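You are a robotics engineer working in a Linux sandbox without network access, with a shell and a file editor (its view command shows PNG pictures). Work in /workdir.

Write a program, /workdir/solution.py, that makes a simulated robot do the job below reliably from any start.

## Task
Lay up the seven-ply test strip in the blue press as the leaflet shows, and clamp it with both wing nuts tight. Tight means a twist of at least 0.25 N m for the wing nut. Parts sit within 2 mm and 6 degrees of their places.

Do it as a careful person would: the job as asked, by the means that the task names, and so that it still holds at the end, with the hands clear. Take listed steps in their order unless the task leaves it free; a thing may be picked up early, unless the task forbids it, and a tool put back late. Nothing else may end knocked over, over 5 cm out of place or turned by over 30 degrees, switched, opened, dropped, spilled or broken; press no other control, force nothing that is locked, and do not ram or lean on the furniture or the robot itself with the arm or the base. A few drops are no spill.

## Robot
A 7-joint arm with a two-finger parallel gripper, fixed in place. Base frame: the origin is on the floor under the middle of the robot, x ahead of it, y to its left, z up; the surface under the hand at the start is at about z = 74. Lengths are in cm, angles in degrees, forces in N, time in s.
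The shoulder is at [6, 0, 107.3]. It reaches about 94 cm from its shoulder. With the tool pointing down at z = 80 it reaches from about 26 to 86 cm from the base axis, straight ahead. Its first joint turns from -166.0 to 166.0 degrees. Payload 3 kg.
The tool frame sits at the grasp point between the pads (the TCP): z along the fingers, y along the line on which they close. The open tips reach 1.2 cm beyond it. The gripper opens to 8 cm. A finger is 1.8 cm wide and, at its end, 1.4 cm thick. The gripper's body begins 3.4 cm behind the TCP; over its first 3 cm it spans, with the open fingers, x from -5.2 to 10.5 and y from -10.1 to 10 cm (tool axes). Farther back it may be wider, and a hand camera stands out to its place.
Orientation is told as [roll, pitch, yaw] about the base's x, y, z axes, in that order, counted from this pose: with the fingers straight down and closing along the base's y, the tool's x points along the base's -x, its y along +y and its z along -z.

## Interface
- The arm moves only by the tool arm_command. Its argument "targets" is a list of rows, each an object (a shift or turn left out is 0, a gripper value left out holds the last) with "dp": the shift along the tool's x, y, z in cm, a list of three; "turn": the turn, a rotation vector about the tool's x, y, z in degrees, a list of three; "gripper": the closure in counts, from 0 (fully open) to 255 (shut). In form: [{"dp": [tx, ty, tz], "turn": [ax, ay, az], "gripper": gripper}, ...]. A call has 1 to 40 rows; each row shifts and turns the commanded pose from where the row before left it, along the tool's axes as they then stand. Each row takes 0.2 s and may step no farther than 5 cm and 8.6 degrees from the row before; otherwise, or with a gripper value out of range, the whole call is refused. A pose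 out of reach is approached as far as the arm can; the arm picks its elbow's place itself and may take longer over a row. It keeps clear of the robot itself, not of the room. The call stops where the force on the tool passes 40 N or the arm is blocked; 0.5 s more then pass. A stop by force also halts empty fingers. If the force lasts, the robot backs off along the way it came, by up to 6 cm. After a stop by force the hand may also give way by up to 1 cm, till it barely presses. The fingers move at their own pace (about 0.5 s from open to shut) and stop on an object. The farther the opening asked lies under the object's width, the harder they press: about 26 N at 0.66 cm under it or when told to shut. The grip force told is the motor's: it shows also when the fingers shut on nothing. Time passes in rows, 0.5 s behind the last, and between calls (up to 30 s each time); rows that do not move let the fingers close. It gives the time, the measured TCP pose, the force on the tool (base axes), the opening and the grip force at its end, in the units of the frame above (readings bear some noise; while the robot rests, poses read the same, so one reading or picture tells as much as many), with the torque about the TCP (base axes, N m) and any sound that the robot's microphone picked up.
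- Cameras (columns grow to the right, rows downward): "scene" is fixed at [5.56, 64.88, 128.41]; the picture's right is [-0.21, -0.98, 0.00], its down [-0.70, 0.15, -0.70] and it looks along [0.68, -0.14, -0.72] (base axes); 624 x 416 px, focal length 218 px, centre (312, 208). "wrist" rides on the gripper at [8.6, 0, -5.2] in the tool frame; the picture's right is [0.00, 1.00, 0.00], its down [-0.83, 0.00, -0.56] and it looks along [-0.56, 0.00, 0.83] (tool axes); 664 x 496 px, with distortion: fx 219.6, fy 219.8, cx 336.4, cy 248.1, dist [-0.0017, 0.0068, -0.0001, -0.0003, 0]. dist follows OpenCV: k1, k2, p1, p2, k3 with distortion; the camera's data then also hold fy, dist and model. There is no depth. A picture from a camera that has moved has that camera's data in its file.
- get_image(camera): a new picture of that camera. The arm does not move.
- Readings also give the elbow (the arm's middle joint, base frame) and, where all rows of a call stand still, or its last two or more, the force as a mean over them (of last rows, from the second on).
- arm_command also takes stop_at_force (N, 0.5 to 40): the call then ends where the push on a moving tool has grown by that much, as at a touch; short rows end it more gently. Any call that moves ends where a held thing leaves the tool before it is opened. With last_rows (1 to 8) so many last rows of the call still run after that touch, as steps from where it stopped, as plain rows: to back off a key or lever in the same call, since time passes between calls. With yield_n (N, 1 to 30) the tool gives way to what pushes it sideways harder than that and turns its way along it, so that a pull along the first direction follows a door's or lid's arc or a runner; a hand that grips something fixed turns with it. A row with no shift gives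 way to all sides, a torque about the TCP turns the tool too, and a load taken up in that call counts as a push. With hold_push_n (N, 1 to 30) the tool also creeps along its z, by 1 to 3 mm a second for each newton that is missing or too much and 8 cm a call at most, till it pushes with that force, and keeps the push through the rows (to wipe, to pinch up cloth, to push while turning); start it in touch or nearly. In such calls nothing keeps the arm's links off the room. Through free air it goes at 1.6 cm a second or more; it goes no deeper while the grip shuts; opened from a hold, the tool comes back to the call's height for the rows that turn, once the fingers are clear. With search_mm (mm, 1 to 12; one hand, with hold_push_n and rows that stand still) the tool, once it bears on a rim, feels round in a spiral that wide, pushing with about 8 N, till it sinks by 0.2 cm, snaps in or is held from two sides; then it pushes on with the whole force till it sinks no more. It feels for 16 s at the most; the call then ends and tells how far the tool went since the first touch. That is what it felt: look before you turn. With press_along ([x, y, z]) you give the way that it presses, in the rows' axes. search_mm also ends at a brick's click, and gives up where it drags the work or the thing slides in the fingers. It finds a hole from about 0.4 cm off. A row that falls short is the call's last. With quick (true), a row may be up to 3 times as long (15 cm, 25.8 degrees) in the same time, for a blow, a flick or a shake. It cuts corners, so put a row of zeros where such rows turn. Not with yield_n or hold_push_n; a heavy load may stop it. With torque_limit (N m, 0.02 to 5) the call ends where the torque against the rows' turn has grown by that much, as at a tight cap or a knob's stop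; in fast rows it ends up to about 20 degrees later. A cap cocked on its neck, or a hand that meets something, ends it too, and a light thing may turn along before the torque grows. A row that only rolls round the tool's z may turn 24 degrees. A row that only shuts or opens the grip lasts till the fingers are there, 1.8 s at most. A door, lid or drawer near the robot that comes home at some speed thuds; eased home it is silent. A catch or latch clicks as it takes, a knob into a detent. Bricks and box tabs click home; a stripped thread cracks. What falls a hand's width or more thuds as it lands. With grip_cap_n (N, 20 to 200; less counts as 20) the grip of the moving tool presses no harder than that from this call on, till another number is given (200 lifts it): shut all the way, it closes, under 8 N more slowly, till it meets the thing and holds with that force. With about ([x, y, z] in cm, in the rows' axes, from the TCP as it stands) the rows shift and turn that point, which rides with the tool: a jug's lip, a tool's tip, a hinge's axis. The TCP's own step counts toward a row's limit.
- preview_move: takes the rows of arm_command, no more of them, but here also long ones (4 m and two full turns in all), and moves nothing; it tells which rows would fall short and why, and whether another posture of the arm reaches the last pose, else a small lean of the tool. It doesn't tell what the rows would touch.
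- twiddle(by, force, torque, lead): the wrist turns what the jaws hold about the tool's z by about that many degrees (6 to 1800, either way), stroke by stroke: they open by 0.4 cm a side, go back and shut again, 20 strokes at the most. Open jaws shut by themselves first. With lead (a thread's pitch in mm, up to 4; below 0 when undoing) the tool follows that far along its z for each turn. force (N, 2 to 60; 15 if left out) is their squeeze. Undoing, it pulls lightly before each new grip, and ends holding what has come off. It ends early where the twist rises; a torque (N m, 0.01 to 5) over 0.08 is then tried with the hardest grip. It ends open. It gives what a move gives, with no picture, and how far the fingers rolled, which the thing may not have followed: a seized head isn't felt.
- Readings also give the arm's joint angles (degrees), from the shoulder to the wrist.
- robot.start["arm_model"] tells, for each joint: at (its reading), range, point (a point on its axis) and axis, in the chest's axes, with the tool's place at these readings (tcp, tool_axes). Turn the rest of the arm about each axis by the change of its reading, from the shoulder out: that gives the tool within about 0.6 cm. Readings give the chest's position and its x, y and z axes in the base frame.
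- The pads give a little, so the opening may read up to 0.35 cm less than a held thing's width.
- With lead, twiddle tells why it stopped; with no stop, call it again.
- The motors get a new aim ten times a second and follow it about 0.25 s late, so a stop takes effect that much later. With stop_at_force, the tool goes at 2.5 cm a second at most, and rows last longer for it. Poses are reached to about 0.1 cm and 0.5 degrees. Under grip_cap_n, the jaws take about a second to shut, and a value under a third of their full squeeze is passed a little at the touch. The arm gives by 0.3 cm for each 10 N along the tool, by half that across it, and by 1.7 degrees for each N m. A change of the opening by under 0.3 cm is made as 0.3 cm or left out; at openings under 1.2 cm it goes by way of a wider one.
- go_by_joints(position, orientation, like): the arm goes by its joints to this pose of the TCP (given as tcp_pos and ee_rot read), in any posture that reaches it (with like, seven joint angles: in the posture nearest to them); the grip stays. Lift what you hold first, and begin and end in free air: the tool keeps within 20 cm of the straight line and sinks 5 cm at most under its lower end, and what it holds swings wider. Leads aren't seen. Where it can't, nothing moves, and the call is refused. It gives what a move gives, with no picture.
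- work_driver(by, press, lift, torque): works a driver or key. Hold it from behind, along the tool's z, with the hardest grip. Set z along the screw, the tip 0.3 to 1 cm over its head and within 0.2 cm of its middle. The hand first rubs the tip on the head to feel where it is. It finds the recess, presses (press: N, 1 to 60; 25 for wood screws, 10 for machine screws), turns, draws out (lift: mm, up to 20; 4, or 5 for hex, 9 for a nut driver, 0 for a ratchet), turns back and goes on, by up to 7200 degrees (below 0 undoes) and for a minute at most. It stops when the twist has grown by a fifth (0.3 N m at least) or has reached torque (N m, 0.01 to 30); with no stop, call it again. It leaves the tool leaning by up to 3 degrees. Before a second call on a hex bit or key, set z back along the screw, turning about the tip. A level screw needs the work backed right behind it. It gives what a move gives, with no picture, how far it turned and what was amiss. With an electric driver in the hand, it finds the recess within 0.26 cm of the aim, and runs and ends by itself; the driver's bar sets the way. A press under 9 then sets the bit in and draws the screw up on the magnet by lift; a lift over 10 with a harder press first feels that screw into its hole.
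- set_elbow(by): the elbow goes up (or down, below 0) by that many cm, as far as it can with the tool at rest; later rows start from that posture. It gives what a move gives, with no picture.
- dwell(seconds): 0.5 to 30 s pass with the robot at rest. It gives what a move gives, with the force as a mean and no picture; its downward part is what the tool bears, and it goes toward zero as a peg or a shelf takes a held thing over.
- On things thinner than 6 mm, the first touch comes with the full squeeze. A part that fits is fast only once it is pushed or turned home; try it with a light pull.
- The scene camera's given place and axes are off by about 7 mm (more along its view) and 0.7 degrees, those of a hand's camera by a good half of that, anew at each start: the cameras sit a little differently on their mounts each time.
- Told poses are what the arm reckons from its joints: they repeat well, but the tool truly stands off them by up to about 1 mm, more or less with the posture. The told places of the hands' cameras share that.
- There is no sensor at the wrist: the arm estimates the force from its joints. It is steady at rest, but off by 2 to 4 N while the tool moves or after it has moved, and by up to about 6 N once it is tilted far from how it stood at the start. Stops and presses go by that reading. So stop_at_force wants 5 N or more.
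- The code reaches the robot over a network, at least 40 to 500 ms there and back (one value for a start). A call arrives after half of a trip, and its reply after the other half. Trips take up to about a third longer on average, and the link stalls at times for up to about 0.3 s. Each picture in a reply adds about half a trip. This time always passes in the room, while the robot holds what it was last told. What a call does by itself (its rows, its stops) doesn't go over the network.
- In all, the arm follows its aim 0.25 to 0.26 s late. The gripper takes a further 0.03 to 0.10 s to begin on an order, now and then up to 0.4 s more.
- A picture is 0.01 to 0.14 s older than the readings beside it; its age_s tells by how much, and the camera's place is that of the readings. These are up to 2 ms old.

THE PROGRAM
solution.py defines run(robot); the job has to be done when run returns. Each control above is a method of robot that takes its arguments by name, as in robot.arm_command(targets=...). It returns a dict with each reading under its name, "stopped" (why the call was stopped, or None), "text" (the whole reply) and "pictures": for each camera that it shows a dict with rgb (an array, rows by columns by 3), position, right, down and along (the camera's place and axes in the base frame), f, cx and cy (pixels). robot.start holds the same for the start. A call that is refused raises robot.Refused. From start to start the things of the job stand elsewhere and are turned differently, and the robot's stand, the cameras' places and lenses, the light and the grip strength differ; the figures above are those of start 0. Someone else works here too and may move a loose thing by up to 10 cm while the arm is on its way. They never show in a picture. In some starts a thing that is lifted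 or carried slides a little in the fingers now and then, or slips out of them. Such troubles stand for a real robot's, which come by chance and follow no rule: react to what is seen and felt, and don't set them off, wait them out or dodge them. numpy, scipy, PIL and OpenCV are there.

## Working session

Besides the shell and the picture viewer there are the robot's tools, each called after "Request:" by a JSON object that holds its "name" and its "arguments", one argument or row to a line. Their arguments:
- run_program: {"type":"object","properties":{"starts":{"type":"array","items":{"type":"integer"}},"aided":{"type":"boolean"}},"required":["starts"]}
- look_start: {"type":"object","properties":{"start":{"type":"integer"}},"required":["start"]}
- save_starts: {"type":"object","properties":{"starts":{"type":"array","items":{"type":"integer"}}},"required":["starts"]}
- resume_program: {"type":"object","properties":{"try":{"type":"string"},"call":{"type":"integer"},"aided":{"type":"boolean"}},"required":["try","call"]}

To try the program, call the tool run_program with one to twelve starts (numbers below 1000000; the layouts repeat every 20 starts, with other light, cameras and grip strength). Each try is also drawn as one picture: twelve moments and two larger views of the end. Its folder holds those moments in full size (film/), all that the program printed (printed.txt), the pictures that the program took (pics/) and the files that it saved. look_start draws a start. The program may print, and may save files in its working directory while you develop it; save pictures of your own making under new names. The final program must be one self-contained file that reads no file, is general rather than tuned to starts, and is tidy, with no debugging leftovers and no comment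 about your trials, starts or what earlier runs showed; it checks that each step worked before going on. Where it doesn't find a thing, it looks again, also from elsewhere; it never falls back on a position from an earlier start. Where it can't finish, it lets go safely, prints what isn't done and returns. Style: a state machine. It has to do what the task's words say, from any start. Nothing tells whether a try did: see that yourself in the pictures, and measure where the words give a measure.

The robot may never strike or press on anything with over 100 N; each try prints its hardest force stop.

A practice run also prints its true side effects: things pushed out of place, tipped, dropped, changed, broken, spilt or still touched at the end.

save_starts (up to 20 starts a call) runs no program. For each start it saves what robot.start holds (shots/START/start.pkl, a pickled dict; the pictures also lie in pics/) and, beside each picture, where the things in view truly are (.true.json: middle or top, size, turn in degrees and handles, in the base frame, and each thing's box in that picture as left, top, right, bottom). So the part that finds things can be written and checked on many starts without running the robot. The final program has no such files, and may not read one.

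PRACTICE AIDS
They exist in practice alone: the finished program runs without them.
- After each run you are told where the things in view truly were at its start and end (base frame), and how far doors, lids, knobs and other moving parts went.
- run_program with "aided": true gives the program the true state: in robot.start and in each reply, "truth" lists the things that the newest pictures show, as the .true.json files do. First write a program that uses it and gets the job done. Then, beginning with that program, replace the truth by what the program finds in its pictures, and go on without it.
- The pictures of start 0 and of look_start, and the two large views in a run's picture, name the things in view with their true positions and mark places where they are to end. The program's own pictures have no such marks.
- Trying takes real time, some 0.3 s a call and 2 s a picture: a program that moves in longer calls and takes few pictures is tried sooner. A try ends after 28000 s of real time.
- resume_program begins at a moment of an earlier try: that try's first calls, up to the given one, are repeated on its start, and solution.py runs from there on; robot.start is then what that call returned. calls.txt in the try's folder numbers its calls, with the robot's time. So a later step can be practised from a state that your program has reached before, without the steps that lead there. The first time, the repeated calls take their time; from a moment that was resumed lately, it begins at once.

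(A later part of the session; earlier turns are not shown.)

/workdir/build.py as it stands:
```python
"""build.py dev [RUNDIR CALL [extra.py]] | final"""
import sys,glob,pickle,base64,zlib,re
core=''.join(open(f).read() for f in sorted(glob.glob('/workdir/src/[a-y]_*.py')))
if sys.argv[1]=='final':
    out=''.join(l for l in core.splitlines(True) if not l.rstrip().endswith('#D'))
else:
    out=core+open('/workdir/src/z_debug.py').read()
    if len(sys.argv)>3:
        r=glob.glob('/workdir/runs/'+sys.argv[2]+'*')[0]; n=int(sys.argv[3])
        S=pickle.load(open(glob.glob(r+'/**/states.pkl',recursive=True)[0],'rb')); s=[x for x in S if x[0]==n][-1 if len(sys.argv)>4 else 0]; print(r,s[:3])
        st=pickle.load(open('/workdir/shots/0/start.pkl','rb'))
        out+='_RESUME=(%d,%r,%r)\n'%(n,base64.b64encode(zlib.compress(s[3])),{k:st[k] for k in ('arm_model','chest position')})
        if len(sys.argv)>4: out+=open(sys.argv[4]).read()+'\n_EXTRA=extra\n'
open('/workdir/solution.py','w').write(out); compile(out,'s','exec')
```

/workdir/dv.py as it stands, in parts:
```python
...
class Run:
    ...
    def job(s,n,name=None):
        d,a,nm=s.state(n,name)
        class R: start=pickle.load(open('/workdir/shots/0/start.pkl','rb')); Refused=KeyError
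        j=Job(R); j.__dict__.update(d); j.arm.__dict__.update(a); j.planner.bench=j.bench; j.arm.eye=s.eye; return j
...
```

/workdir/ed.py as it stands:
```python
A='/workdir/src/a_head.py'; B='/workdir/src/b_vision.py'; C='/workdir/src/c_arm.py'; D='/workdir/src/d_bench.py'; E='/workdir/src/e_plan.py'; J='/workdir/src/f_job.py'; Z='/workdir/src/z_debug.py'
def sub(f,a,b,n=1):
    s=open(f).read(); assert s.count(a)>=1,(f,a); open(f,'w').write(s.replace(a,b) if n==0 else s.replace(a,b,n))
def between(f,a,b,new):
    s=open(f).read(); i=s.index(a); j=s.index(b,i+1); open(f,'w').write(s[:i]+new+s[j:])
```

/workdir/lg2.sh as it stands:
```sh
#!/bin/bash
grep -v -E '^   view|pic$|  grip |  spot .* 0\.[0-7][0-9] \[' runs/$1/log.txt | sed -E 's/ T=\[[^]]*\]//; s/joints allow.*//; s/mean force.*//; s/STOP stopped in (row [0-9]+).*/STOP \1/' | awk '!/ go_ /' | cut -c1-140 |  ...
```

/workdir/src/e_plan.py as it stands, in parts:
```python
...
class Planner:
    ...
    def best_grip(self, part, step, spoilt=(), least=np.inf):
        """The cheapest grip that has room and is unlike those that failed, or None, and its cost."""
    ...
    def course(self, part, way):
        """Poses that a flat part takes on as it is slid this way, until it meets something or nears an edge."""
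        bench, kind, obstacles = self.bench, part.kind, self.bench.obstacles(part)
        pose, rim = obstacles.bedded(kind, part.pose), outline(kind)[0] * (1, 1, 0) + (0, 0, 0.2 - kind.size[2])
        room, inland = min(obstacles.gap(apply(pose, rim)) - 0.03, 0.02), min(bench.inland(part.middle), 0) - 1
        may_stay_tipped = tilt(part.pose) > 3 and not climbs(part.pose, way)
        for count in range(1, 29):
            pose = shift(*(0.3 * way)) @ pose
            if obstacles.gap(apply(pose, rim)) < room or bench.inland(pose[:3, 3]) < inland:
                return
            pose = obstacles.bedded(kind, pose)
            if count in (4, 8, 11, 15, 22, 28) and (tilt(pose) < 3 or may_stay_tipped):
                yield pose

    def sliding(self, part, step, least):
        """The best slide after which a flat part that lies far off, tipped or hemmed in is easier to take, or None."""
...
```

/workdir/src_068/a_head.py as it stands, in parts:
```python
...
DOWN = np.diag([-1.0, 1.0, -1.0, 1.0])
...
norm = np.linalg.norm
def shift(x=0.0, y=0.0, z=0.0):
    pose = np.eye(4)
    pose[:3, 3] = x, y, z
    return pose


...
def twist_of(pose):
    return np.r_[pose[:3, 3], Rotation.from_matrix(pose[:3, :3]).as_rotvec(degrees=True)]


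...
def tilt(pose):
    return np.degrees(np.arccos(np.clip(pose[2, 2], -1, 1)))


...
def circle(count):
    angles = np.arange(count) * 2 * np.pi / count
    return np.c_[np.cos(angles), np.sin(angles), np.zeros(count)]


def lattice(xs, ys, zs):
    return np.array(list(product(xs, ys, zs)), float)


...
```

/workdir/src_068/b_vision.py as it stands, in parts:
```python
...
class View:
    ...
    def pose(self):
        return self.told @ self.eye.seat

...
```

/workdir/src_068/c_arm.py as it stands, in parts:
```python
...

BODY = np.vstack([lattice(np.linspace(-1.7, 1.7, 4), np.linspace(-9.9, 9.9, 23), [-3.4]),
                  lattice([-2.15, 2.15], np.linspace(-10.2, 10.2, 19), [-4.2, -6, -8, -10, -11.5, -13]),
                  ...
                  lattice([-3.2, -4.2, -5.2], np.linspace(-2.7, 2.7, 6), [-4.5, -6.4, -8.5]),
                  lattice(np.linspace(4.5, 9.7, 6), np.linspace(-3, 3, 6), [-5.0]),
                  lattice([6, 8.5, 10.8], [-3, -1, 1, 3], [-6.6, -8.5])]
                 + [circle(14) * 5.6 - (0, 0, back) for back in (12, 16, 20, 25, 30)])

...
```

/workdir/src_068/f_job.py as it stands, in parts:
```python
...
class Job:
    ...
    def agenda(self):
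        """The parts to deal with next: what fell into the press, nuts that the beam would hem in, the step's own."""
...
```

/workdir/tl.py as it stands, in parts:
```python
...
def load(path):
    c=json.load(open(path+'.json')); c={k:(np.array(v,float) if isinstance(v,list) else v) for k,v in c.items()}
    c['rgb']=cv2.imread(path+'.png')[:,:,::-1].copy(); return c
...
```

View /workdir/runs/069_start468/film.png

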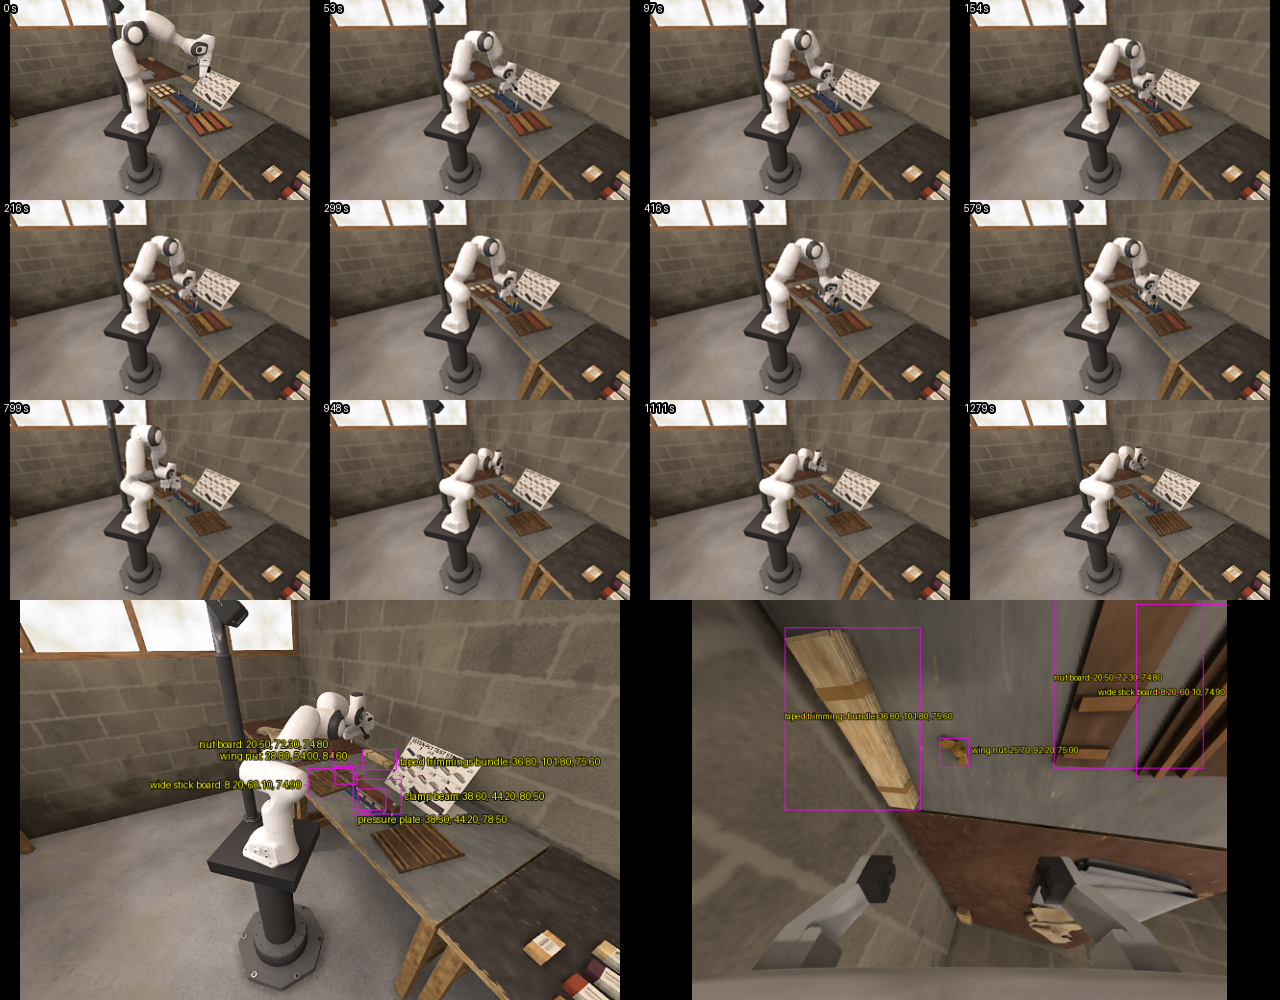

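```bash
cd /workdir && ls shots | tr '\n' ' ' | cut -c1-300; echo; python - <<'EOF'
import json,glob
for s in (8,108,208,308,328,348,368):
    for f in glob.glob(f'shots/{s}/**/*.true.json',recursive=True)+glob.glob(f'pics/*{s}*true.json'):
        d=json.load(open(f))
        L=d if isinstance(d,list) else d.get('things',d)
        print(s,f,[(t.get('name'),t.get('middle')) for t in L if 'nut' in t.get('name','') or 'wash' in t.get('name','')])
EOF
grep -h "stock" runs/*_start{8,108,208,408,428,448}/log.txt 2>/dev/null | sed 's/.*washe/washe/' | head; ls runs/069_start468/pics | wc -l; cat dv.py
```

```text
0 1 10 11 12 13 14 15 16 17 18 19 2 3 300 301 302 303 304 305 306 307 308 309 310 311 312 313 314 315 316 317 318 319 320 321 322 323 324 325 326 327 328 329 330 331 332 333 334 335 336 337 338 339 340 341 342 343 344 345 346 347 348 349 350 351 352 353 354 355 356 357 358 359 360 361 362 363 364 36

8 shots/8/pics/000_wrist.true.json [('thick washer', None)]
8 shots/8/pics/000_scene.true.json [('thick washer', None)]
308 shots/308/pics/000_wrist.true.json [('thick washer', None)]
308 shots/308/pics/000_scene.true.json [('thick washer', None)]
328 shots/328/pics/000_wrist.true.json [('thick washer', None)]
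328 shots/328/pics/000_scene.true.json [('thick washer', None)]
348 shots/348/pics/000_wrist.true.json [('thick washer', None)]
348 shots/348/pics/000_scene.true.json [('thick washer', None)]
368 shots/368/pics/000_wrist.true.json [('thick washer', None)]
368 shots/368/pics/000_scene.true.json [('thick washer', None)]
== take_stock [0 laid] after call 30 t=72 cpu=26
washe', [17.6, 75.4, 76.0]), ('wing ', [49.8, 51.2, 74.9]), ('wing ', [28.6, 83.5, 74.8]), ('cross', [-4.2, 60.2, 76.3]), ('nut b', [21.3, 71.6, 74.6])]
== take_stock [0 laid] after call 49 t=100 cpu=23
washe', [13.6, 79.5, 76.1]), ('wing ', [49.8, 51.2, 75.0]), ('wing ', [28.4, 83.2, 75.0]), ('nut b', [20.8, 71.9, 74.8])]
== take_stock [0 laid] after call 49 t=108 cpu=33
washe', [17.5, 75.5, 75.8]), ('wing ', [49.9, 51.2, 75.0]), ('wing ', [28.5, 83.5, 74.8]), ('nut b', [20.8, 71.7, 75.0])]
358
import glob,json,pickle,sys,time,numpy as np,cv2
np.set_printoptions(precision=2,suppress=True,linewidth=170)
for _f in sorted(glob.glob('/workdir/src/[a-y]_*.py')): exec(compile(open(_f).read(),_f,'exec'))
log=print; STOP=STOP2=False
def shot(path):
    c=json.load(open(path+'.json')); c['rgb']=cv2.imread(path+'.png')[:,:,::-1].copy(); return c
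def oldview(eye,path,op=8.0):
    c=shot(path); T=shift(*c['position']); T[:3,:3]=np.array([c['right'],c['down'],c['along']]).T
    M=shift(8.63,0,-5.13); a=np.radians(34.2); M[:3,:3]=np.array([[0,1,0],[-np.cos(a),0,-np.sin(a)],[-np.sin(a),0,np.cos(a)]]).T
    return View(eye,c,T@inv(M),op)
def grid(ims,cols,name='v/m.png'):
    h=max(i.shape[0] for i in ims);w=max(i.shape[1] for i in ims)
    ims=[np.pad(i,((0,h-i.shape[0]+2),(0,w-i.shape[1]+2),(0,0))) for i in ims]
    while len(ims)%cols: ims.append(ims[0]*0)
    cv2.imwrite(name,np.vstack([np.hstack(ims[k:k+cols]) for k in range(0,len(ims),cols)]))
def draw(v,things,sc=1,crop=None,mask=True):
    im=v.rgb[:,:,::-1]*((0.6+0.4*v.clear[...,None]) if mask else 1); im=cv2.resize(np.clip(im,0,255).astype(np.uint8),None,fx=sc,fy=sc,interpolation=cv2.INTER_CUBIC)
    for t in things:
        if t.kind is NUT:
            for s in solids(NUT):
                cv2.polylines(im,[cv2.convexHull(np.round(((v.project(apply(t.pose,s))+.5)*sc-.5)*16).astype(np.int32))],True,(0,255,0),1,cv2.LINE_AA,4)
            continue
        P=outline(t.kind)[0] if t.kind is not LEAFLET else np.c_[np.linspace(-21,21,40),np.zeros((40,2))]
        for p in (v.project(apply(t.pose,P))+.5)*sc-.5:
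            if abs(p).max()<5000: cv2.circle(im,(int(round(p[0])),int(round(p[1]))),0 if sc<2 else 1,(0,255,0),-1)
    if crop is not None: im=im[int(crop[1]*sc):int(crop[3]*sc),int(crop[0]*sc):int(crop[2]*sc)]
    return im
import re,io
class Run:
    def __init__(s,name):
        s.dir=glob.glob('/workdir/runs/'+name)[0]; L=open(s.dir+'/log.txt').read().split('\n')
        V=[l.split(None,2)[1:] for l in L if l.startswith('   view')]; F=sorted(glob.glob(s.dir+'/pics/*wrist.png'))
        F=F[len(F)-len(V):]
        s.meta={int(v[0]):(f[:-4],np.vstack([np.reshape(json.loads(v[1].rsplit(' ',1)[0]),(3,4)),[0,0,0,1]]),float(v[1].rsplit(' ',1)[1])) for v,f in zip(V,F)}
        s.S=pickle.load(open(s.dir+'/states.pkl','rb')); s.eye=s.state(10**9)[1]['eye']
    def state(s,n,name=None):
        class U(pickle.Unpickler):
            def persistent_load(self,k): return globals()[k]
        return U(io.BytesIO([x for x in s.S if x[0]<=n and name in (None,x[1])][-1][3])).load()
    def job(s,n,name=None):
        d,a,nm=s.state(n,name)
        class R: start=pickle.load(open('/workdir/shots/0/start.pkl','rb')); Refused=KeyError
        j=Job(R); j.__dict__.update(d); j.arm.__dict__.update(a); j.planner.bench=j.bench; j.arm.eye=s.eye; return j
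    def view(s,n):
        f,T,op=s.meta[n]; T[:3,:3]=Rotation.from_matrix(T[:3,:3]).as_matrix(); return View(s.eye,shot(f),T,op)
    def show(s,ns,things=(),cols=3,sc=1,crop=None):
        ims=[]
        for n in ns:
            im=draw(s.view(n),things,sc,crop,False).copy(); cv2.putText(im,str(n),(4,18),0,.6,(0,255,0),2); ims.append(im)
        grid(ims,cols)
def pan(v,F,w,h,res=.04,gain=1.5,tick=1):
    gx,gy=np.meshgrid(np.arange(-w/2,w/2,res),np.arange(-h/2,h/2,res)); im=v.sample(v.rgb,v.project(apply(F,np.dstack([gx,gy,gx*0]))),cv2.INTER_CUBIC)
    im=np.clip(im*gain,0,255).astype(np.uint8)[:,:,::-1].copy()
    for x in range(-int(w/2),int(w/2)+1):
        for y in range(-int(h/2),int(h/2)+1):
            if x%tick==0 and y%tick==0: cv2.circle(im,(int(round((x+w/2)/res)),int(round((y+h/2)/res))),2 if x==0 or y==0 else 1,(0,255,0) if x%5==0 and y%5==0 else (0,0,255),-1)
    return im
```

```bash
cd /workdir && grep -l 'does not go in' runs/0[3-6]*/printed.txt runs/0[3-6]*/log.txt 2>/dev/null | tr '\n' ' '; echo; ls -d runs/*_start{9,109,209,229,409,429,449} 2>/dev/null | tr '\n' ' '; echo; ls runs/069_start469/pics | sed -n '1,400p' | grep png | wc -l; python - <<'EOF'
import json,glob,numpy as np
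F=sorted(glob.glob('/workdir/runs/069_start469/pics/*wrist.json'))
for f in F[70:112]:
    c=json.load(open(f)); print(f.split('/')[-1][:4],np.round(c['position'],1),np.round(c['along'],2))
EOF
```

```text
runs/032_start209/printed.txt runs/053_start435/printed.txt runs/069_start469/printed.txt runs/032_start209/log.txt runs/053_start435/log.txt 
runs/005_start9 runs/021_start9 runs/022_start9 runs/029_start109 runs/032_start209 runs/033_start229 runs/039_start409 runs/051_start429 runs/061_start449 
133
451_ [42.8 39.9 94.9] [ 0.22 -0.22 -0.95]
457_ [76.7 21.  94.9] [ 0.19 -0.25 -0.95]
465_ [85.5  9.9 92.7] [-0.35  0.44 -0.83]
467_ [85.6 10.  85.7] [-0.35  0.44 -0.83]
472_ [52.8 29.9 92.7] [-0.4   0.39 -0.83]
486_ [50.1 46.2 91.6] [-0.39  0.4  -0.83]
489_ [39.1 45.3 91.6] [ 0.33  0.45 -0.83]
491_ [36.4 56.2 91.6] [ 0.51 -0.25 -0.83]
494_ [47.1 58.9 92.7] [-0.31 -0.47 -0.83]
496_ [47.1 58.9 83.9] [-0.31 -0.48 -0.82]
500_ [47.1 59.  92.7] [-0.31 -0.48 -0.82]
502_ [45.6  9.1 92.7] [ 0.52  0.21 -0.83]
510_ [41.2 15.9 92.7] [-0.3   0.48 -0.83]
512_ [41.3 15.9 84.9] [-0.3   0.48 -0.83]
516_ [41.2 15.9 96.8] [-0.3   0.47 -0.83]
518_ [55.  27.7 96.8] [-0.39  0.4  -0.83]
529_ [55.  27.6 92.6] [-0.4   0.41 -0.82]
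532_ [29.1 74.8 92.7] [-0.53 -0.19 -0.83]
534_ [29.1 74.8 85. ] [-0.53 -0.19 -0.83]
539_ [44.5 47.6 92.7] [-0.56 -0.05 -0.83]
551_ [44.5 47.6 92.7] [-0.56 -0.05 -0.82]
554_ [12.5 68.4 92.6] [ 0.28  0.49 -0.83]
556_ [12.5 68.4 84.8] [ 0.28  0.49 -0.83]
561_ [47.1 25.  92.7] [ 0.54  0.14 -0.83]
567_ [47.  25.  92.8] [ 0.54  0.14 -0.83]
570_ [48.  20.6 91.6] [ 0.24 -0.51 -0.82]
572_ [43.5 10.4 91.6] [ 0.54  0.15 -0.83]
574_ [52.7  4.1 91.6] [-0.06  0.56 -0.83]
578_ [50.4  8.9 96.5] [ 0.01  0.04 -1.  ]
580_ [50.4  9.  88.4] [ 0.01  0.03 -1.  ]
584_ [50.4  9.  96.5] [ 0.01  0.03 -1.  ]
586_ [48.8 19.6 86.5] [-0.93  0.18 -0.32]
593_ [45.2 16.6 91.6] [-0.46  0.33 -0.83]
595_ [34.4 13.8 91.6] [ 0.25  0.5  -0.83]
597_ [29.9 24.  91.6] [ 0.54 -0.16 -0.83]
600_ [47.2 19.8 92.8] [-0.54  0.1  -0.83]
602_ [47.3 19.8 84.2] [-0.55  0.11 -0.83]
606_ [47.2 19.8 92.7] [-0.55  0.1  -0.83]
609_ [38.1 55.2 92.8] [-0.14 -0.54 -0.83]
626_ [28.8 71.9 91.6] [ 0.55 -0.14 -0.83]
628_ [33.7 61.9 91.6] [ 0.23  0.51 -0.83]
632_ [44.4 65.  91.6] [-0.47  0.31 -0.83]
```

```bash
cd /workdir && sed -n '360,450p' runs/069_start469/calls.txt | awk '{printf "%s:%s ", $1, substr($4,1,3)}'; echo; python - <<'EOF'
import json,glob,numpy as np
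F=sorted(glob.glob('/workdir/runs/069_start469/pics/*wrist.json'))
for f in F[50:71]:
    c=json.load(open(f)); print(f.split('/')[-1][:4],np.round(c['position'],1),np.round(c['along'],2))
EOF
./lg2.sh 032_start209 1 5000 | sed -n '/== drag/,$p' | sed -n '14,75p' | cut -c1-120
```

```text
360:arm 361:arm 362:arm 363:arm 364:arm 365:go_ 366:arm 367:arm 368:arm 369:arm 370:arm 371:go_ 372:arm 373:get 374:arm 375:arm 376:arm 377:arm 378:arm 379:arm 380:go_ 381:get 382:go_ 383:get 384:go_ 385:get 386:go_ 387:arm 388:get 389:arm 390:get 391:arm 392:arm 393:arm 394:go_ 395:get 396:arm 397:arm 398:dwe 399:arm 400:go_ 401:get 402:arm 403:arm 404:dwe 405:arm 406:go_ 407:get 408:arm 409:arm 410:dwe 411:arm 412:go_ 413:get 414:arm 415:arm 416:arm 417:arm 418:go_ 419:arm 420:get 421:arm 422:get 423:arm 424:arm 425:arm 426:go_ 427:get 428:arm 429:arm 430:arm 431:arm 432:arm 433:go_ 434:arm 435:arm 436:arm 437:arm 438:arm 439:arm 440:go_ 441:get 442:go_ 443:get 444:go_ 445:get 446:go_ 447:arm 448:get 449:arm 450:get 
319_ [14.  55.6 85. ] [-0.44  0.35 -0.83]
324_ [46.8 36.  92.7] [-0.4   0.4  -0.83]
341_ [26.  55.4 92.7] [-0.42  0.37 -0.83]
343_ [26.1 55.5 85. ] [-0.42  0.37 -0.83]
348_ [51.8 31.  92.8] [-0.4   0.39 -0.83]
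365_ [18.9 61.3 92.8] [-0.41  0.38 -0.83]
367_ [18.9 61.3 85.2] [-0.41  0.38 -0.83]
372_ [44.6 38.2 92.8] [ 0.4  -0.4  -0.83]
374_ [44.4 38.4 92.8] [ 0.4  -0.4  -0.83]
392_ [85.6  9.9 92.7] [-0.35  0.44 -0.83]
395_ [85.7 10.  85.1] [-0.35  0.44 -0.83]
400_ [52.8 29.9 92.7] [-0.4   0.4  -0.83]
416_ [51.8 35.9 95. ] [ 0.3   0.04 -0.95]
424_ [54.9 36.3 97.1] [ 0.53 -0.19 -0.83]
426_ [58.8 25.8 97.1] [ 0.28  0.49 -0.83]
428_ [69.7 27.8 97.1] [-0.43  0.36 -0.83]
432_ [60.7 36.7 94.9] [ 0.2  -0.25 -0.95]
434_ [60.8 36.6 86.6] [ 0.2  -0.24 -0.95]
439_ [42.8 40.  94.9] [ 0.22 -0.22 -0.95]
445_ [42.8 39.9 94.8] [ 0.22 -0.22 -0.95]
451_ [42.8 39.9 94.9] [ 0.22 -0.22 -0.95]
   #357 arm t=741 p=[64.93, 31.52, 87.63] r=[-0.5, 23.7, -51.6] F=[-1.7, -0.9, -0.2] w=5.98 g=0  
  locate [ 63.22  33.73  74.99   0.14   0.25 128.57] 1.0 [(15, 1.0), (40, 1.0), (15, 1.0), (40, 1.0), (0, 0)]
   #359 arm t=743 p=[64.97, 31.49, 79.4] r=[0.0, 24.0, -51.4] F=[-0.8, -0.9, 1.4] w=5.98 g=0  
  locate [ 63.24  33.7   74.96   0.14   0.24 128.52] 1.0 [(30, 1.0), (80, 1.0), (30, 1.0), (80, 1.0), (0, 0)]
== grasp [13 laid] after call 360 t=743 cpu=218
   #361 arm t=746 p=[64.94, 31.52, 75.84] r=[0.0, 23.9, -51.4] F=[0.1, -0.4, 1.9] w=5.98 g=0  
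   #362 arm t=747 p=[64.93, 31.51, 75.85] r=[0.0, 23.9, -51.4] F=[-0.8, -0.9, 3.0] w=5.18 g=24  
   #363 arm t=749 p=[65.02, 31.5, 87.52] r=[0.0, 23.8, -51.4] F=[-1.5, 0.7, -2.9] w=5.18 g=24  
== carry [13 laid] after call 363 t=749 cpu=218
  in hand [-0.05  0.09  0.11  0.   -3.7  -0.17] 0.98 [(15, 0.93), (26, 1.0), (0, 0), (23, 1.0), (0, 0)]
  in hand [ 0.08  0.06 -0.01  0.07 -0.57 -0.18] 1.0 [(15, 1.0), (25, 1.0), (0, 0), (23, 1.0), (0, 0)]
== lay [13 laid] after call 367 t=753 cpu=219
   #368 arm t=754 p=[47.66, 35.13, 81.48] r=[0.1, 28.3, -44.8] F=[-0.8, 0.6, -2.1] w=5.18 g=24  
   #369 arm t=756 p=[47.7, 35.08, 80.32] r=[0.1, 28.5, -44.8] F=[0.6, 0.5, 2.8] w=5.18 g=24  
  let go [-0.08 -0.02  3.59 -0.09 -0.34  0.01]
  TROUBLE the pressure plate does not go in
== recover [13 laid] after call 369 t=756 cpu=219
   #370 dwe t=757 p=[47.69, 35.06, 80.32] r=[0.1, 28.4, -44.8] F=[0.1, -0.3, 4.1] w=5.18 g=24  
   #371 arm t=759 p=[47.6, 35.12, 87.56] r=[-0.1, 28.3, -44.8] F=[-1.3, -1.3, -3.1] w=5.18 g=24  
== carry [13 laid] after call 371 t=759 cpu=219
  in hand [  0.16   0.07   0.25   0.09 -15.39  -0.19] 1.0 [(15, 1.0), (25, 1.0), (0, 0), (23, 1.0), (0, 0)]
  in hand [ 0.94  0.1   1.01  0.1  -5.23 -0.2 ] 0.88 [(15, 0.8), (26, 0.92), (0, 0), (25, 0.92), (0, 0)]
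  in hand [-0.96  0.07 -0.84  0.07  0.13 -0.17] 1.0 [(15, 1.0), (25, 1.0), (0, 0), (23, 1.0), (0, 0)]
== park [13 laid] after call 377 t=764 cpu=220
   #378 arm t=767 p=[68.65, 5.09, 80.05] r=[0.1, 48.6, -51.7] F=[-1.1, -1.8, 0.5] w=0.00 g=17 STOP row 3
  TROUBLE the move was stopped: stopped in row 3: the held thing left the tool; the commanded pose is now the measured o
== recover [13 laid] after call 378 t=767 cpu=220
   #379 dwe t=768 p=[68.64, 5.09, 80.04] r=[0.1, 48.6, -51.7] F=[-1.1, -1.9, 0.6] w=0.00 g=17  
   #380 arm t=769 p=[68.62, 5.11, 87.57] r=[0.0, 48.6, -51.8] F=[-1.1, -1.0, -0.1] w=0.00 g=17  
== search [13 laid] after call 380 t=769 cpu=220
   #381 arm t=771 p=[68.64, 5.11, 87.58] r=[0.1, 48.6, -51.7] F=[-1.0, -0.8, 0.1] w=7.99 g=0  
  spot pressure plate 1.00 1.00 [ 66.16   7.22  76.73   0.09   0.11 125.26]
== choose [13 laid] after call 387 t=779 cpu=229
== approach [13 laid] after call 387 t=779 cpu=230
   #389 arm t=792 p=[66.99, 5.96, 87.56] r=[-0.1, 0.0, 125.3] F=[-0.8, 0.4, 0.8] w=6.60 g=0  
  locate [ 66.14   7.17  76.74  -0.01   0.13 125.18] 1.0 [(15, 1.0), (40, 1.0), (15, 1.0), (40, 1.0), (0, 0)]
   #391 arm t=793 p=[66.95, 5.9, 80.6] r=[-0.1, 0.0, 125.3] F=[-1.4, 0.1, 1.3] w=6.60 g=0  
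  locate [ 66.13   7.19  76.73  -0.41  -0.95 125.2 ] 1.0 [(30, 1.0), (80, 1.0), (30, 1.0), (80, 1.0), (0, 0)]
== grasp [13 laid] after call 392 t=793 cpu=230
   #393 arm t=796 p=[67.01, 5.92, 77.1] r=[-0.1, 0.0, 125.3] F=[-0.9, -0.2, 1.3] w=6.60 g=0  
   #394 arm t=798 p=[66.99, 5.91, 77.11] r=[0.0, 0.0, 125.3] F=[-0.8, -0.3, 1.5] w=5.18 g=24  
   #395 arm t=800 p=[66.99, 5.93, 87.53] r=[0.0, 0.0, 125.3] F=[-1.2, 0.2, -3.4] w=5.18 g=24  
== carry [13 laid] after call 395 t=800 cpu=230
  in hand [-0.   -0.04  0.02  0.03  0.02 -0.06] 0.87 [(0, 0), (21, 1.0), (15, 0.6), (21, 1.0), (0, 0)]
== lay [13 laid] after call 397 t=802 cpu=230
   #398 arm t=805 p=[46.74, 36.03, 80.86] r=[0.1, 0.0, 135.1] F=[-0.5, -0.5, -1.5] w=5.18 g=24  
   #399 arm t=807 p=[46.72, 36.01, 79.59] r=[0.1, 0.0, 135.1] F=[-1.5, 0.4, -1.6] w=5.18 g=24  
  let go [-0.02  0.01  3.37  0.1   0.02 -0.06]
== release [13 laid] after call 399 t=807 cpu=230
   #400 arm t=808 p=[46.73, 36.01, 79.6] r=[0.1, 0.0, 135.1] F=[-1.1, 0.4, 0.3] w=6.29 g=0  
   #401 arm t=810 p=[46.63, 36.02, 87.6] r=[0.1, 0.0, 135.1] F=[-0.2, -0.2, -0.2] w=6.29 g=0  
== inspect [13 laid] after call 401 t=810 cpu=230
   #403 arm t=812 p=[45.66, 37.11, 87.59] r=[0.1, 0.0, 135.1] F=[0.1, -0.8, 0.7] w=0.00 g=17  
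   #404 arm t=813 p=[45.62, 37.22, 82.1] r=[0.0, 0.0, 135.1] F=[-1.0, -0.1, 0.7] w=0.00 g=17  
   #405 arm t=814 p=[45.59, 37.18, 80.95] r=[0.1, 0.0, 135.1] F=[-0.6, -0.7, 2.3] w=0.00 g=16  
   #406 arm t=819 p=[45.62, 37.08, 80.24] r=[0.1, 0.0, 135.1] F=[-1.4, -0.8, 3.1] w=0.00 g=17 STOP row 19
  sound -0.04
   #407 arm t=820 p=[45.58, 37.1, 87.63] r=[0.1, 0.0, 135.1] F=[-0.8, -0.2, -0.6] w=0.00 g=17  
== tick_off [13 laid] after call 407 t=820 cpu=230
== choose [14 laid] after call 407 t=820 cpu=230
== examine [14 laid] after call 407 t=820 cpu=230
   #408 arm t=822 p=[45.58, 37.12, 87.62] r=[0.1, 0.0, 135.1] F=[-1.1, -0.5, -0.5] w=7.99 g=0  
```

```bash
cd /workdir && python build.py dev
```

```text
(no output)
```

Request:
{"name": "run_program", "arguments": {
  "starts": [469,489]
}}

```text
start 469: the program ran to its end; ended at 1559 s after 822 calls; force stops 0; side effects: none; picture: runs/070_start469/film.png
truly, at the start (base frame, cm): face veneer middle [66.6, 7.5, 75.9], turned -52.0 degrees; crossband middle [1.7, 54.7, 76.0], turned -43.0 degrees; crossband middle [8.7, 48.7, 76.0], turned -41.0 degrees; crossband middle [15.7, 42.8, 76.0], turned -42.0 degrees; core veneer middle [72.9, 12.8, 75.9], turned -50.0 degrees; crossband middle [7.0, 61.0, 76.0], turned -38.0 degrees; crossband middle [14.0, 55.0, 76.0], turned -40.0 degrees; crossband middle [21.0, 49.1, 76.0], turned -40.0 degrees; core veneer middle [85.7, 23.0, 75.9], turned -51.0 degrees; crossband middle [12.4, 67.3, 76.0], turned -43.0 degrees; crossband middle [19.4, 61.4, 76.0], turned -42.0 degrees; crossband middle [26.4, 55.4, 76.0], turned -39.0 degrees; face veneer middle [79.2, 18.1, 75.9], turned -51.0 degrees; pressure plate middle [57.6, 40.0, 74.5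], turned -51.0 degrees; clamp beam middle [34.1, 27.3, 75.5], turned -58.0 degrees; thick washer middle [16.7, 76.0, 75.8], turned -44.0 degrees
truly, at the end (base frame, cm): face veneer middle [45.6, 37.2, 75.9], turned -45.0 degrees; crossband middle [40.6, 42.2, 76.9], turned -45.0 degrees; crossband middle [45.5, 37.2, 76.3], turned -45.0 degrees; crossband middle [40.6, 42.2, 76.3], turned -45.0 degrees; crossband middle [40.6, 42.2, 77.6], turned -45.0 degrees; core veneer middle [45.6, 37.2, 77.2], turned -45.0 degrees; face veneer middle [45.6, 37.2, 77.9], turned -45.0 degrees; pressure plate middle [45.6, 37.1, 78.5], turned -45.0 degrees; clamp beam middle [45.6, 37.2, 80.5], turned -45.0 degrees; thick washer middle [35.8, 46.9, 82.2], turned -61.0 degrees; wing nut middle [35.9, 46.9, 83.7], turned -132.0 degrees; wing nut middle [55.4, 27.4, 83.7], turned 62.0 degrees; leaflet middle [62.2, 57.7, 87.3], turned -43.0 degrees; wide stick board middle [14.0, 55.0, 74.9], turned -40.0 degrees; nut board middle [23.9, 69.1, 74.8], turned -44.0 degrees
Done: the strip is clamped, with twists of 0.64 and 0.57 N m.
laid 19 t 1558.7 []

start 489: the program ran to its end; ended at 1743 s after 858 calls; force stops 3, the hardest at 40 N; side effects: none; picture: runs/070_start489/film.png
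truly, at the start (base frame, cm): face veneer middle [66.6, 7.5, 75.9], turned -52.0 degrees; crossband middle [1.7, 54.7, 76.0], turned -43.0 degrees; crossband middle [8.7, 48.7, 76.0], turned -41.0 degrees; crossband middle [15.7, 42.8, 76.0], turned -42.0 degrees; core veneer middle [72.9, 12.8, 75.9], turned -50.0 degrees; crossband middle [7.0, 61.0, 76.0], turned -38.0 degrees; crossband middle [14.0, 55.0, 76.0], turned -40.0 degrees; crossband middle [21.0, 49.1, 76.0], turned -40.0 degrees; core veneer middle [85.7, 23.0, 75.9], turned -51.0 degrees; crossband middle [12.4, 67.3, 76.0], turned -43.0 degrees; crossband middle [19.4, 61.4, 76.0], turned -42.0 degrees; crossband middle [26.4, 55.4, 76.0], turned -39.0 degrees; face veneer middle [79.2, 18.1, 75.9], turned -51.0 degrees; pressure plate middle [57.6, 40.0, 74.5], turned -51.0 degrees; clamp beam middle [34.1, 27.3, 75.5], turned -58.0 degrees; thick washer middle [16.7, 76.0, 75.8], turned -44.0 degrees
truly, at the end (base frame, cm): face veneer middle [45.7, 37.1, 75.9], turned -45.0 degrees; crossband middle [40.6, 42.2, 76.3], turned -45.0 degrees; core veneer middle [45.7, 37.1, 77.2], turned -45.0 degrees; face veneer middle [45.7, 37.1, 77.9], turned -45.0 degrees; pressure plate middle [45.6, 37.1, 78.5], turned -45.0 degrees; clamp beam middle [45.6, 37.1, 80.5], turned -45.0 degrees; thick washer middle [35.9, 46.9, 82.2], turned -60.0 degrees; wing nut middle [35.9, 46.9, 83.7], turned 32.0 degrees; leaflet middle [62.2, 57.7, 87.3], turned -43.0 degrees; wide stick board middle [14.0, 55.0, 74.9], turned -40.0 degrees; nut board middle [23.9, 69.1, 74.8], turned -44.0 degrees
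Setback: the move was stopped: stopped in row 2: the force on the tool passed its limit at 40 N (the readings are from after the stop); the commanded pose is now the measured one.
Setback: the move was stopped: stopped in row 3: the force on the tool passed its limit at 40 N (the readings are from after the stop); the commanded pose is now the measured one.
Setback: the move was stopped: stopped in row 2: the force on the tool passed its limit at 40 N (the readings are from after the stop); the commanded pose is now the measured one.
Setback: the wing nut is not where it was.
Done: the strip is clamped, with twists of 0.56 and 0.70 N m.
laid 19 t 1742.6 ['the move was stopped: stopped in row 2: the force on the too', 'the move was stopped: stopped in row 3: the force on the too', 'the move was stopped: stopped in row 2: the force on the too', 'the wing nut is not where it was']
```

```bash
cd /workdir && ./lg2.sh 070_start489 1 5000 | grep -n -B22 -A26 -m1 'TROUBLE' | cut -c1-135; echo ------; ./lg2.sh 070_start469 1 5000 | sed -n '/== drag/,$p' | sed -n '1,48p' | cut -c1-120
```

```text
487-   #372 arm t=719 p=[57.65, 38.84, 87.61] r=[-8.0, 18.0, 30.1] F=[-1.9, -0.5, 0.5] w=0.00 g=18  
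488-   #373 arm t=720 p=[57.67, 38.8, 77.58] r=[-8.0, 17.9, 30.0] F=[-0.2, 0.4, -1.7] w=0.00 g=18  
489-   #374 arm t=724 p=[57.64, 38.81, 76.58] r=[-8.0, 18.0, 30.1] F=[0.3, -1.1, -0.1] w=0.00 g=19 STOP row 14
490-   #375 arm t=730 p=[63.12, 32.43, 76.57] r=[-7.8, 17.7, 30.1] F=[-0.7, -0.5, 8.4] w=0.00 g=18  
491-   #376 arm t=732 p=[63.04, 32.37, 87.14] r=[-7.9, 18.1, 30.1] F=[-1.9, 0.9, -1.0] w=0.00 g=18  
492-== search [13 laid] after call 376 t=732 cpu=135
493-   #377 arm t=733 p=[63.04, 32.37, 87.14] r=[-8.0, 18.2, 30.1] F=[-2.1, 0.7, -0.8] w=8.01 g=0  
494-  spot pressure plate 1.00 1.00 [ 62.88  33.65  74.91   0.25   0.04 128.83]
495-== choose [13 laid] after call 383 t=741 cpu=140
496-== approach [13 laid] after call 383 t=741 cpu=141
497-   #385 arm t=750 p=[63.83, 32.48, 87.62] r=[0.2, -24.1, 128.7] F=[-0.2, -1.3, 0.5] w=5.90 g=0  
498-  locate [ 62.87  33.71  74.9    0.13  -0.07 128.8 ] 1.0 [(15, 1.0), (38, 1.0), (0, 0), (37, 1.0), (0, 0)]
499-   #387 arm t=752 p=[63.87, 32.54, 79.66] r=[0.1, -24.1, 128.7] F=[-0.1, -1.9, 1.5] w=5.90 g=0  
500-  locate [ 62.87  33.72  74.92   0.94   1.52 128.8 ] 0.9833333333333334 [(30, 1.0), (78, 1.0), (15, 0.93), (77, 1.0), (0, 0)]
501-== grasp [13 laid] after call 388 t=752 cpu=142
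502-   #389 arm t=755 p=[63.8, 32.56, 76.05] r=[0.2, -24.1, 128.7] F=[-1.1, -0.5, 0.0] w=5.90 g=0  
503-   #390 arm t=756 p=[63.81, 32.56, 76.06] r=[0.2, -24.0, 128.7] F=[0.3, 0.4, 0.3] w=5.15 g=24  
504-   #391 arm t=758 p=[63.77, 32.49, 87.56] r=[0.3, -24.0, 128.6] F=[-0.2, 0.7, -1.9] w=5.15 g=24  
505-== carry [13 laid] after call 391 t=758 cpu=142
506-  in hand [ 0.06  0.1   0.05  0.1  -0.17  0.04] 0.9 [(15, 1.0), (25, 1.0), (30, 0.63), (28, 0.96), (0, 0)]
507-== lay [13 laid] after call 393 t=760 cpu=142
508-   #394 arm t=762 p=[46.55, 36.02, 81.92] r=[0.9, -23.5, 134.7] F=[1.6, -1.5, -4.0] w=5.15 g=24 STOP row 2
509:  TROUBLE the move was stopped: stopped in row 2: the force on the tool passed its limit at 40 N (the readings are from after the s
510-== recover [13 laid] after call 394 t=762 cpu=142
511-   #395 dwe t=763 p=[46.5, 36.12, 81.96] r=[0.9, -24.0, 134.9] F=[-1.1, -0.3, -2.2] w=5.15 g=24  
512-   #396 arm t=765 p=[46.53, 36.05, 87.65] r=[0.9, -24.0, 134.9] F=[0.1, 1.5, -2.1] w=5.15 g=24  
513-== carry [13 laid] after call 396 t=765 cpu=142
514-  in hand [-0.05  0.06  0.01  0.04  2.9   0.03] 0.86 [(15, 1.0), (24, 1.0), (30, 0.43), (27, 1.0), (0, 0)]
515-== lay [13 laid] after call 398 t=766 cpu=142
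516-   #399 arm t=768 p=[46.53, 36.15, 82.44] r=[0.4, -26.0, 134.5] F=[-0.9, 0.2, -3.1] w=5.15 g=24 STOP row 3
517-  TROUBLE the move was stopped: stopped in row 3: the force on the tool passed its limit at 40 N (the readings are from after the s
518-== recover [13 laid] after call 399 t=768 cpu=142
519-   #400 dwe t=769 p=[46.55, 36.14, 82.42] r=[0.4, -26.2, 134.5] F=[-0.8, -0.7, -2.0] w=5.15 g=24  
520-   #401 arm t=770 p=[46.53, 36.12, 87.58] r=[0.5, -26.2, 134.5] F=[-0.6, -1.5, -2.8] w=5.15 g=24  
521-== carry [13 laid] after call 401 t=770 cpu=142
522-  in hand [ 0.02  0.02  0.01 -0.19  1.44  0.12] 0.84 [(15, 1.0), (24, 0.88), (30, 0.5), (26, 1.0), (0, 0)]
523-== lay [13 laid] after call 403 t=771 cpu=143
524-   #404 arm t=773 p=[46.66, 36.07, 82.86] r=[0.3, -27.1, 134.8] F=[-1.8, 0.5, -1.7] w=5.15 g=24 STOP row 2
525-  TROUBLE the move was stopped: stopped in row 2: the force on the tool passed its limit at 40 N (the readings are from after the s
526-== recover [13 laid] after call 404 t=773 cpu=143
527-   #405 dwe t=774 p=[46.68, 36.05, 82.82] r=[0.3, -27.6, 134.9] F=[-0.4, -0.4, -0.8] w=5.15 g=24  
528-   #406 arm t=775 p=[46.63, 36.0, 87.53] r=[0.4, -27.9, 134.8] F=[0.8, 0.8, -3.6] w=5.15 g=24  
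529-== carry [13 laid] after call 406 t=775 cpu=143
530-  in hand [-0.14  0.06  0.07  0.09  4.72 -0.05] 0.9 [(15, 1.0), (23, 1.0), (29, 0.59), (24, 1.0), (0, 0)]
531-  in hand [ 0.06  0.07 -0.    0.03  0.04 -0.03] 0.91 [(15, 1.0), (24, 1.0), (29, 0.62), (26, 1.0), (0, 0)]
532-== park [13 laid] after call 410 t=779 cpu=143
533-   #411 arm t=781 p=[73.71, 11.75, 80.1] r=[0.1, -33.0, 129.8] F=[0.1, -1.1, -2.8] w=5.15 g=24  
534-   #412 arm t=784 p=[73.72, 11.69, 77.92] r=[0.3, -33.1, 129.7] F=[0.1, 0.1, -1.8] w=5.15 g=25 STOP row 13
535-   #413 arm t=786 p=[73.74, 11.71, 77.94] r=[0.3, -33.1, 129.8] F=[0.5, 0.7, 0.1] w=6.27 g=0  
------
== drag [13 laid] after call 378 t=641 cpu=140
   #380 arm t=675 p=[57.95, 38.57, 87.6] r=[-7.9, 18.0, 30.1] F=[2.0, 0.2, -0.2] w=8.01 g=0  
  locate [ 57.7   39.91  74.93  -0.03  -0.02 129.46] 1.0 [(15, 1.0), (0, 0), (15, 1.0), (40, 1.0), (0, 0)]
   #382 arm t=676 p=[57.95, 38.57, 87.59] r=[-7.9, 18.0, 30.1] F=[2.1, 0.2, -0.2] w=0.00 g=20  
   #383 arm t=678 p=[57.99, 38.64, 77.61] r=[-8.0, 18.0, 30.1] F=[1.7, -0.5, 1.3] w=0.00 g=20  
   #384 arm t=681 p=[57.92, 38.56, 76.61] r=[-7.9, 18.0, 30.1] F=[0.1, 0.2, 0.4] w=0.00 g=20 STOP row 14
   #385 arm t=688 p=[63.24, 32.41, 76.58] r=[-7.6, 17.8, 30.3] F=[0.5, 4.6, 5.2] w=0.00 g=20  
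   #386 arm t=689 p=[63.25, 32.16, 87.18] r=[-7.8, 18.1, 30.3] F=[2.4, -0.6, -1.8] w=0.00 g=20  
== search [13 laid] after call 386 t=689 cpu=140
   #387 arm t=690 p=[63.26, 32.17, 87.17] r=[-7.8, 18.1, 30.3] F=[2.3, -0.5, -2.0] w=7.94 g=0  
  spot pressure plate 0.99 1.00 [ 67.52  30.72  74.95  -0.07   0.49 128.4 ]
== choose [13 laid] after call 393 t=698 cpu=144
== approach [13 laid] after call 393 t=698 cpu=145
   #395 arm t=704 p=[68.44, 29.55, 87.62] r=[0.0, 0.1, 128.4] F=[1.8, 0.2, -2.6] w=6.65 g=0  
  locate [ 67.51  30.72  74.94   0.01   0.   128.43] 1.0 [(15, 1.0), (40, 1.0), (15, 1.0), (40, 1.0), (0, 0)]
   #397 arm t=706 p=[68.43, 29.56, 78.83] r=[0.0, 0.1, 128.4] F=[3.3, -0.6, -1.2] w=6.65 g=0  
  locate [ 67.53  30.73  74.95  -0.42  -1.17 128.47] 1.0 [(30, 1.0), (80, 1.0), (30, 1.0), (80, 1.0), (0, 0)]
== grasp [13 laid] after call 398 t=706 cpu=145
   #399 arm t=708 p=[68.46, 29.57, 75.41] r=[0.0, 0.1, 128.4] F=[4.1, 0.7, 1.3] w=6.65 g=0  
   #400 arm t=710 p=[68.45, 29.56, 75.39] r=[0.0, 0.1, 128.4] F=[3.2, -0.3, 1.3] w=5.18 g=28  
   #401 arm t=712 p=[68.46, 29.54, 87.57] r=[0.0, 0.1, 128.4] F=[3.3, -2.0, -3.4] w=5.18 g=28  
== carry [13 laid] after call 401 t=712 cpu=145
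  in hand [-0.01 -0.02  0.05  0.04  0.16  0.04] 1.0 [(0, 0), (21, 1.0), (15, 1.0), (22, 1.0), (0, 0)]
== lay [13 laid] after call 403 t=714 cpu=145
   #404 arm t=716 p=[46.68, 36.07, 80.89] r=[0.2, 0.0, 134.7] F=[2.8, 0.0, -4.1] w=5.18 g=28  
   #405 arm t=716 p=[46.69, 36.05, 80.89] r=[-0.1, 0.1, 134.9] F=[2.7, 0.4, -2.8] w=5.18 g=27  
   #406 arm t=718 p=[46.7, 36.03, 79.6] r=[-0.1, 0.1, 134.9] F=[2.5, 0.6, -3.8] w=5.18 g=28  
  let go [-0.05 -0.01  3.31 -0.1   0.16 -0.  ]
== release [13 laid] after call 406 t=718 cpu=145
   #407 arm t=719 p=[46.65, 36.07, 79.61] r=[-0.1, 0.1, 134.9] F=[3.6, 0.1, 1.3] w=6.26 g=0  
   #408 arm t=721 p=[46.69, 35.99, 87.62] r=[-0.1, 0.1, 134.9] F=[2.0, 0.7, 0.0] w=6.26 g=0  
== inspect [13 laid] after call 408 t=721 cpu=145
   #410 arm t=723 p=[45.59, 37.12, 87.58] r=[-0.1, 0.1, 134.9] F=[3.2, -2.0, 0.0] w=0.00 g=22  
   #411 arm t=724 p=[45.68, 37.13, 82.16] r=[-0.1, 0.1, 134.9] F=[3.2, 0.9, -1.4] w=0.00 g=22  
   #412 arm t=725 p=[45.65, 37.15, 80.95] r=[-0.1, 0.1, 134.9] F=[2.0, 0.5, -0.4] w=0.00 g=22  
   #413 arm t=729 p=[45.64, 37.12, 80.24] r=[-0.1, 0.1, 134.9] F=[3.2, -0.5, -0.2] w=0.00 g=22 STOP row 19
  sound -0.05
   #414 arm t=731 p=[45.64, 37.08, 87.57] r=[-0.1, 0.1, 134.9] F=[2.7, -1.4, -1.8] w=0.00 g=22  
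== tick_off [13 laid] after call 414 t=731 cpu=145
== choose [14 laid] after call 414 t=731 cpu=145
== examine [14 laid] after call 414 t=731 cpu=145
   #415 arm t=732 p=[45.64, 37.09, 87.56] r=[-0.1, 0.1, 134.9] F=[2.7, -1.2, -1.5] w=8.01 g=0  
  nut [43.69 53.6  75.02 89.8  12.01 12.02] tilt 90.38186208666285 [44.01 52.45 75.01] 0.9175571430242547
== choose [14 laid] after call 421 t=739 cpu=146
== approach [14 laid] after call 421 t=739 cpu=150
   #423 arm t=752 p=[42.36, 51.69, 87.58] r=[0.0, 0.1, -122.6] F=[2.4, -0.2, -0.9] w=3.04 g=0  
  locate [43.73 53.58 75.04 89.64 12.11 11.97] 0.8928661128476025 
   #425 arm t=753 p=[42.39, 51.67, 78.91] r=[0.1, -0.1, -122.6] F=[4.9, 0.7, -1.3] w=3.04 g=0  
```

```bash
cd /workdir && cat > e_1.py <<'EOF'
from ed import *
sub(C, '''                  lattice(np.linspace(4.5, 9.7, 6), np.linspace(-3, 3, 6), [-5.0]),
                  lattice([6, 8.5, 10.8], [-3, -1, 1, 3], [-6.6, -8.5])]
                 + [circle(14) * 5.6 - (0, 0, back) for back in (12, 16, 20, 25, 30)])''',
'''                  lattice(np.linspace(4.5, 9.7, 6), np.linspace(-3, 3, 7), [-5.0]),
                  lattice([6, 8.5, 10.8], np.linspace(-3, 3, 7), [-6.6, -8.5])]
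                 + [circle(20) * 5.6 - (0, 0, back) for back in (12, 14, 16, 18, 20, 25, 30)])''')
sub(C, '''BODY = np.vstack(''', '''# Points on the hand and its camera, too close together for a stud to pass between them.
BODY = np.vstack(''')
sub(E, 'for count in range(1, 29):', 'for count in range(1, 40):')
sub(E, '(4, 8, 11, 15, 22, 28)', '(4, 8, 11, 15, 22, 28, 39)')
EOF
python e_1.py; grep -n 'choose \[13' runs/070_start489/log.txt | head -3; cat > t9.py <<'EOF'
import dv
from dv import *
dv.log=lambda *a:None
for name,call in (('070_start489',368),('070_start489',383)):
    R=Run(name); j=R.job(call,'choose'); part=j.agenda()[0]; t=time.process_time()
    g,c=j.planner.best_grip(part,j.step); print(part.kind.name,part.middle,'grip',round(c,1),g and twist_of(part.pose@g.hold@DOWN))
    s=j.planner.sliding(part,j.step,c)
    if s:
        d=(s[1]-s[0])[:3,3]; print(' slide',d,norm(d)); part.pose=shift(*d)@part.pose
        g,c=j.planner.best_grip(part,j.step); print(' then',part.middle,round(c,1),g and tilt(part.pose@g.hold@DOWN))
    print(round(time.process_time()-t,1))
EOF
timeout 500 python t9.py
```

```text
703:== choose [13 laid] after call 368 t=683 cpu=71
766:== choose [13 laid] after call 383 t=741 cpu=140
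829:== choose [13 laid] after call 414 t=787 cpu=143
pressure plate [57.41 40.07 74.89] grip inf None
 slide [ 5.35 -6.48  0.11] 8.399727576631115
 then [62.76 33.6  75.  ] 8.4 24.05644440062589
69.3
pressure plate [62.88 33.65 74.91] grip 9.5 [ 64.64  31.47  75.93   7.11  15.13 -50.83]
 slide [0.93 0.75 0.09] 1.2012146371649988
 then [63.81 34.41 75.  ] 7.4 40.166733787811104
29.9
```

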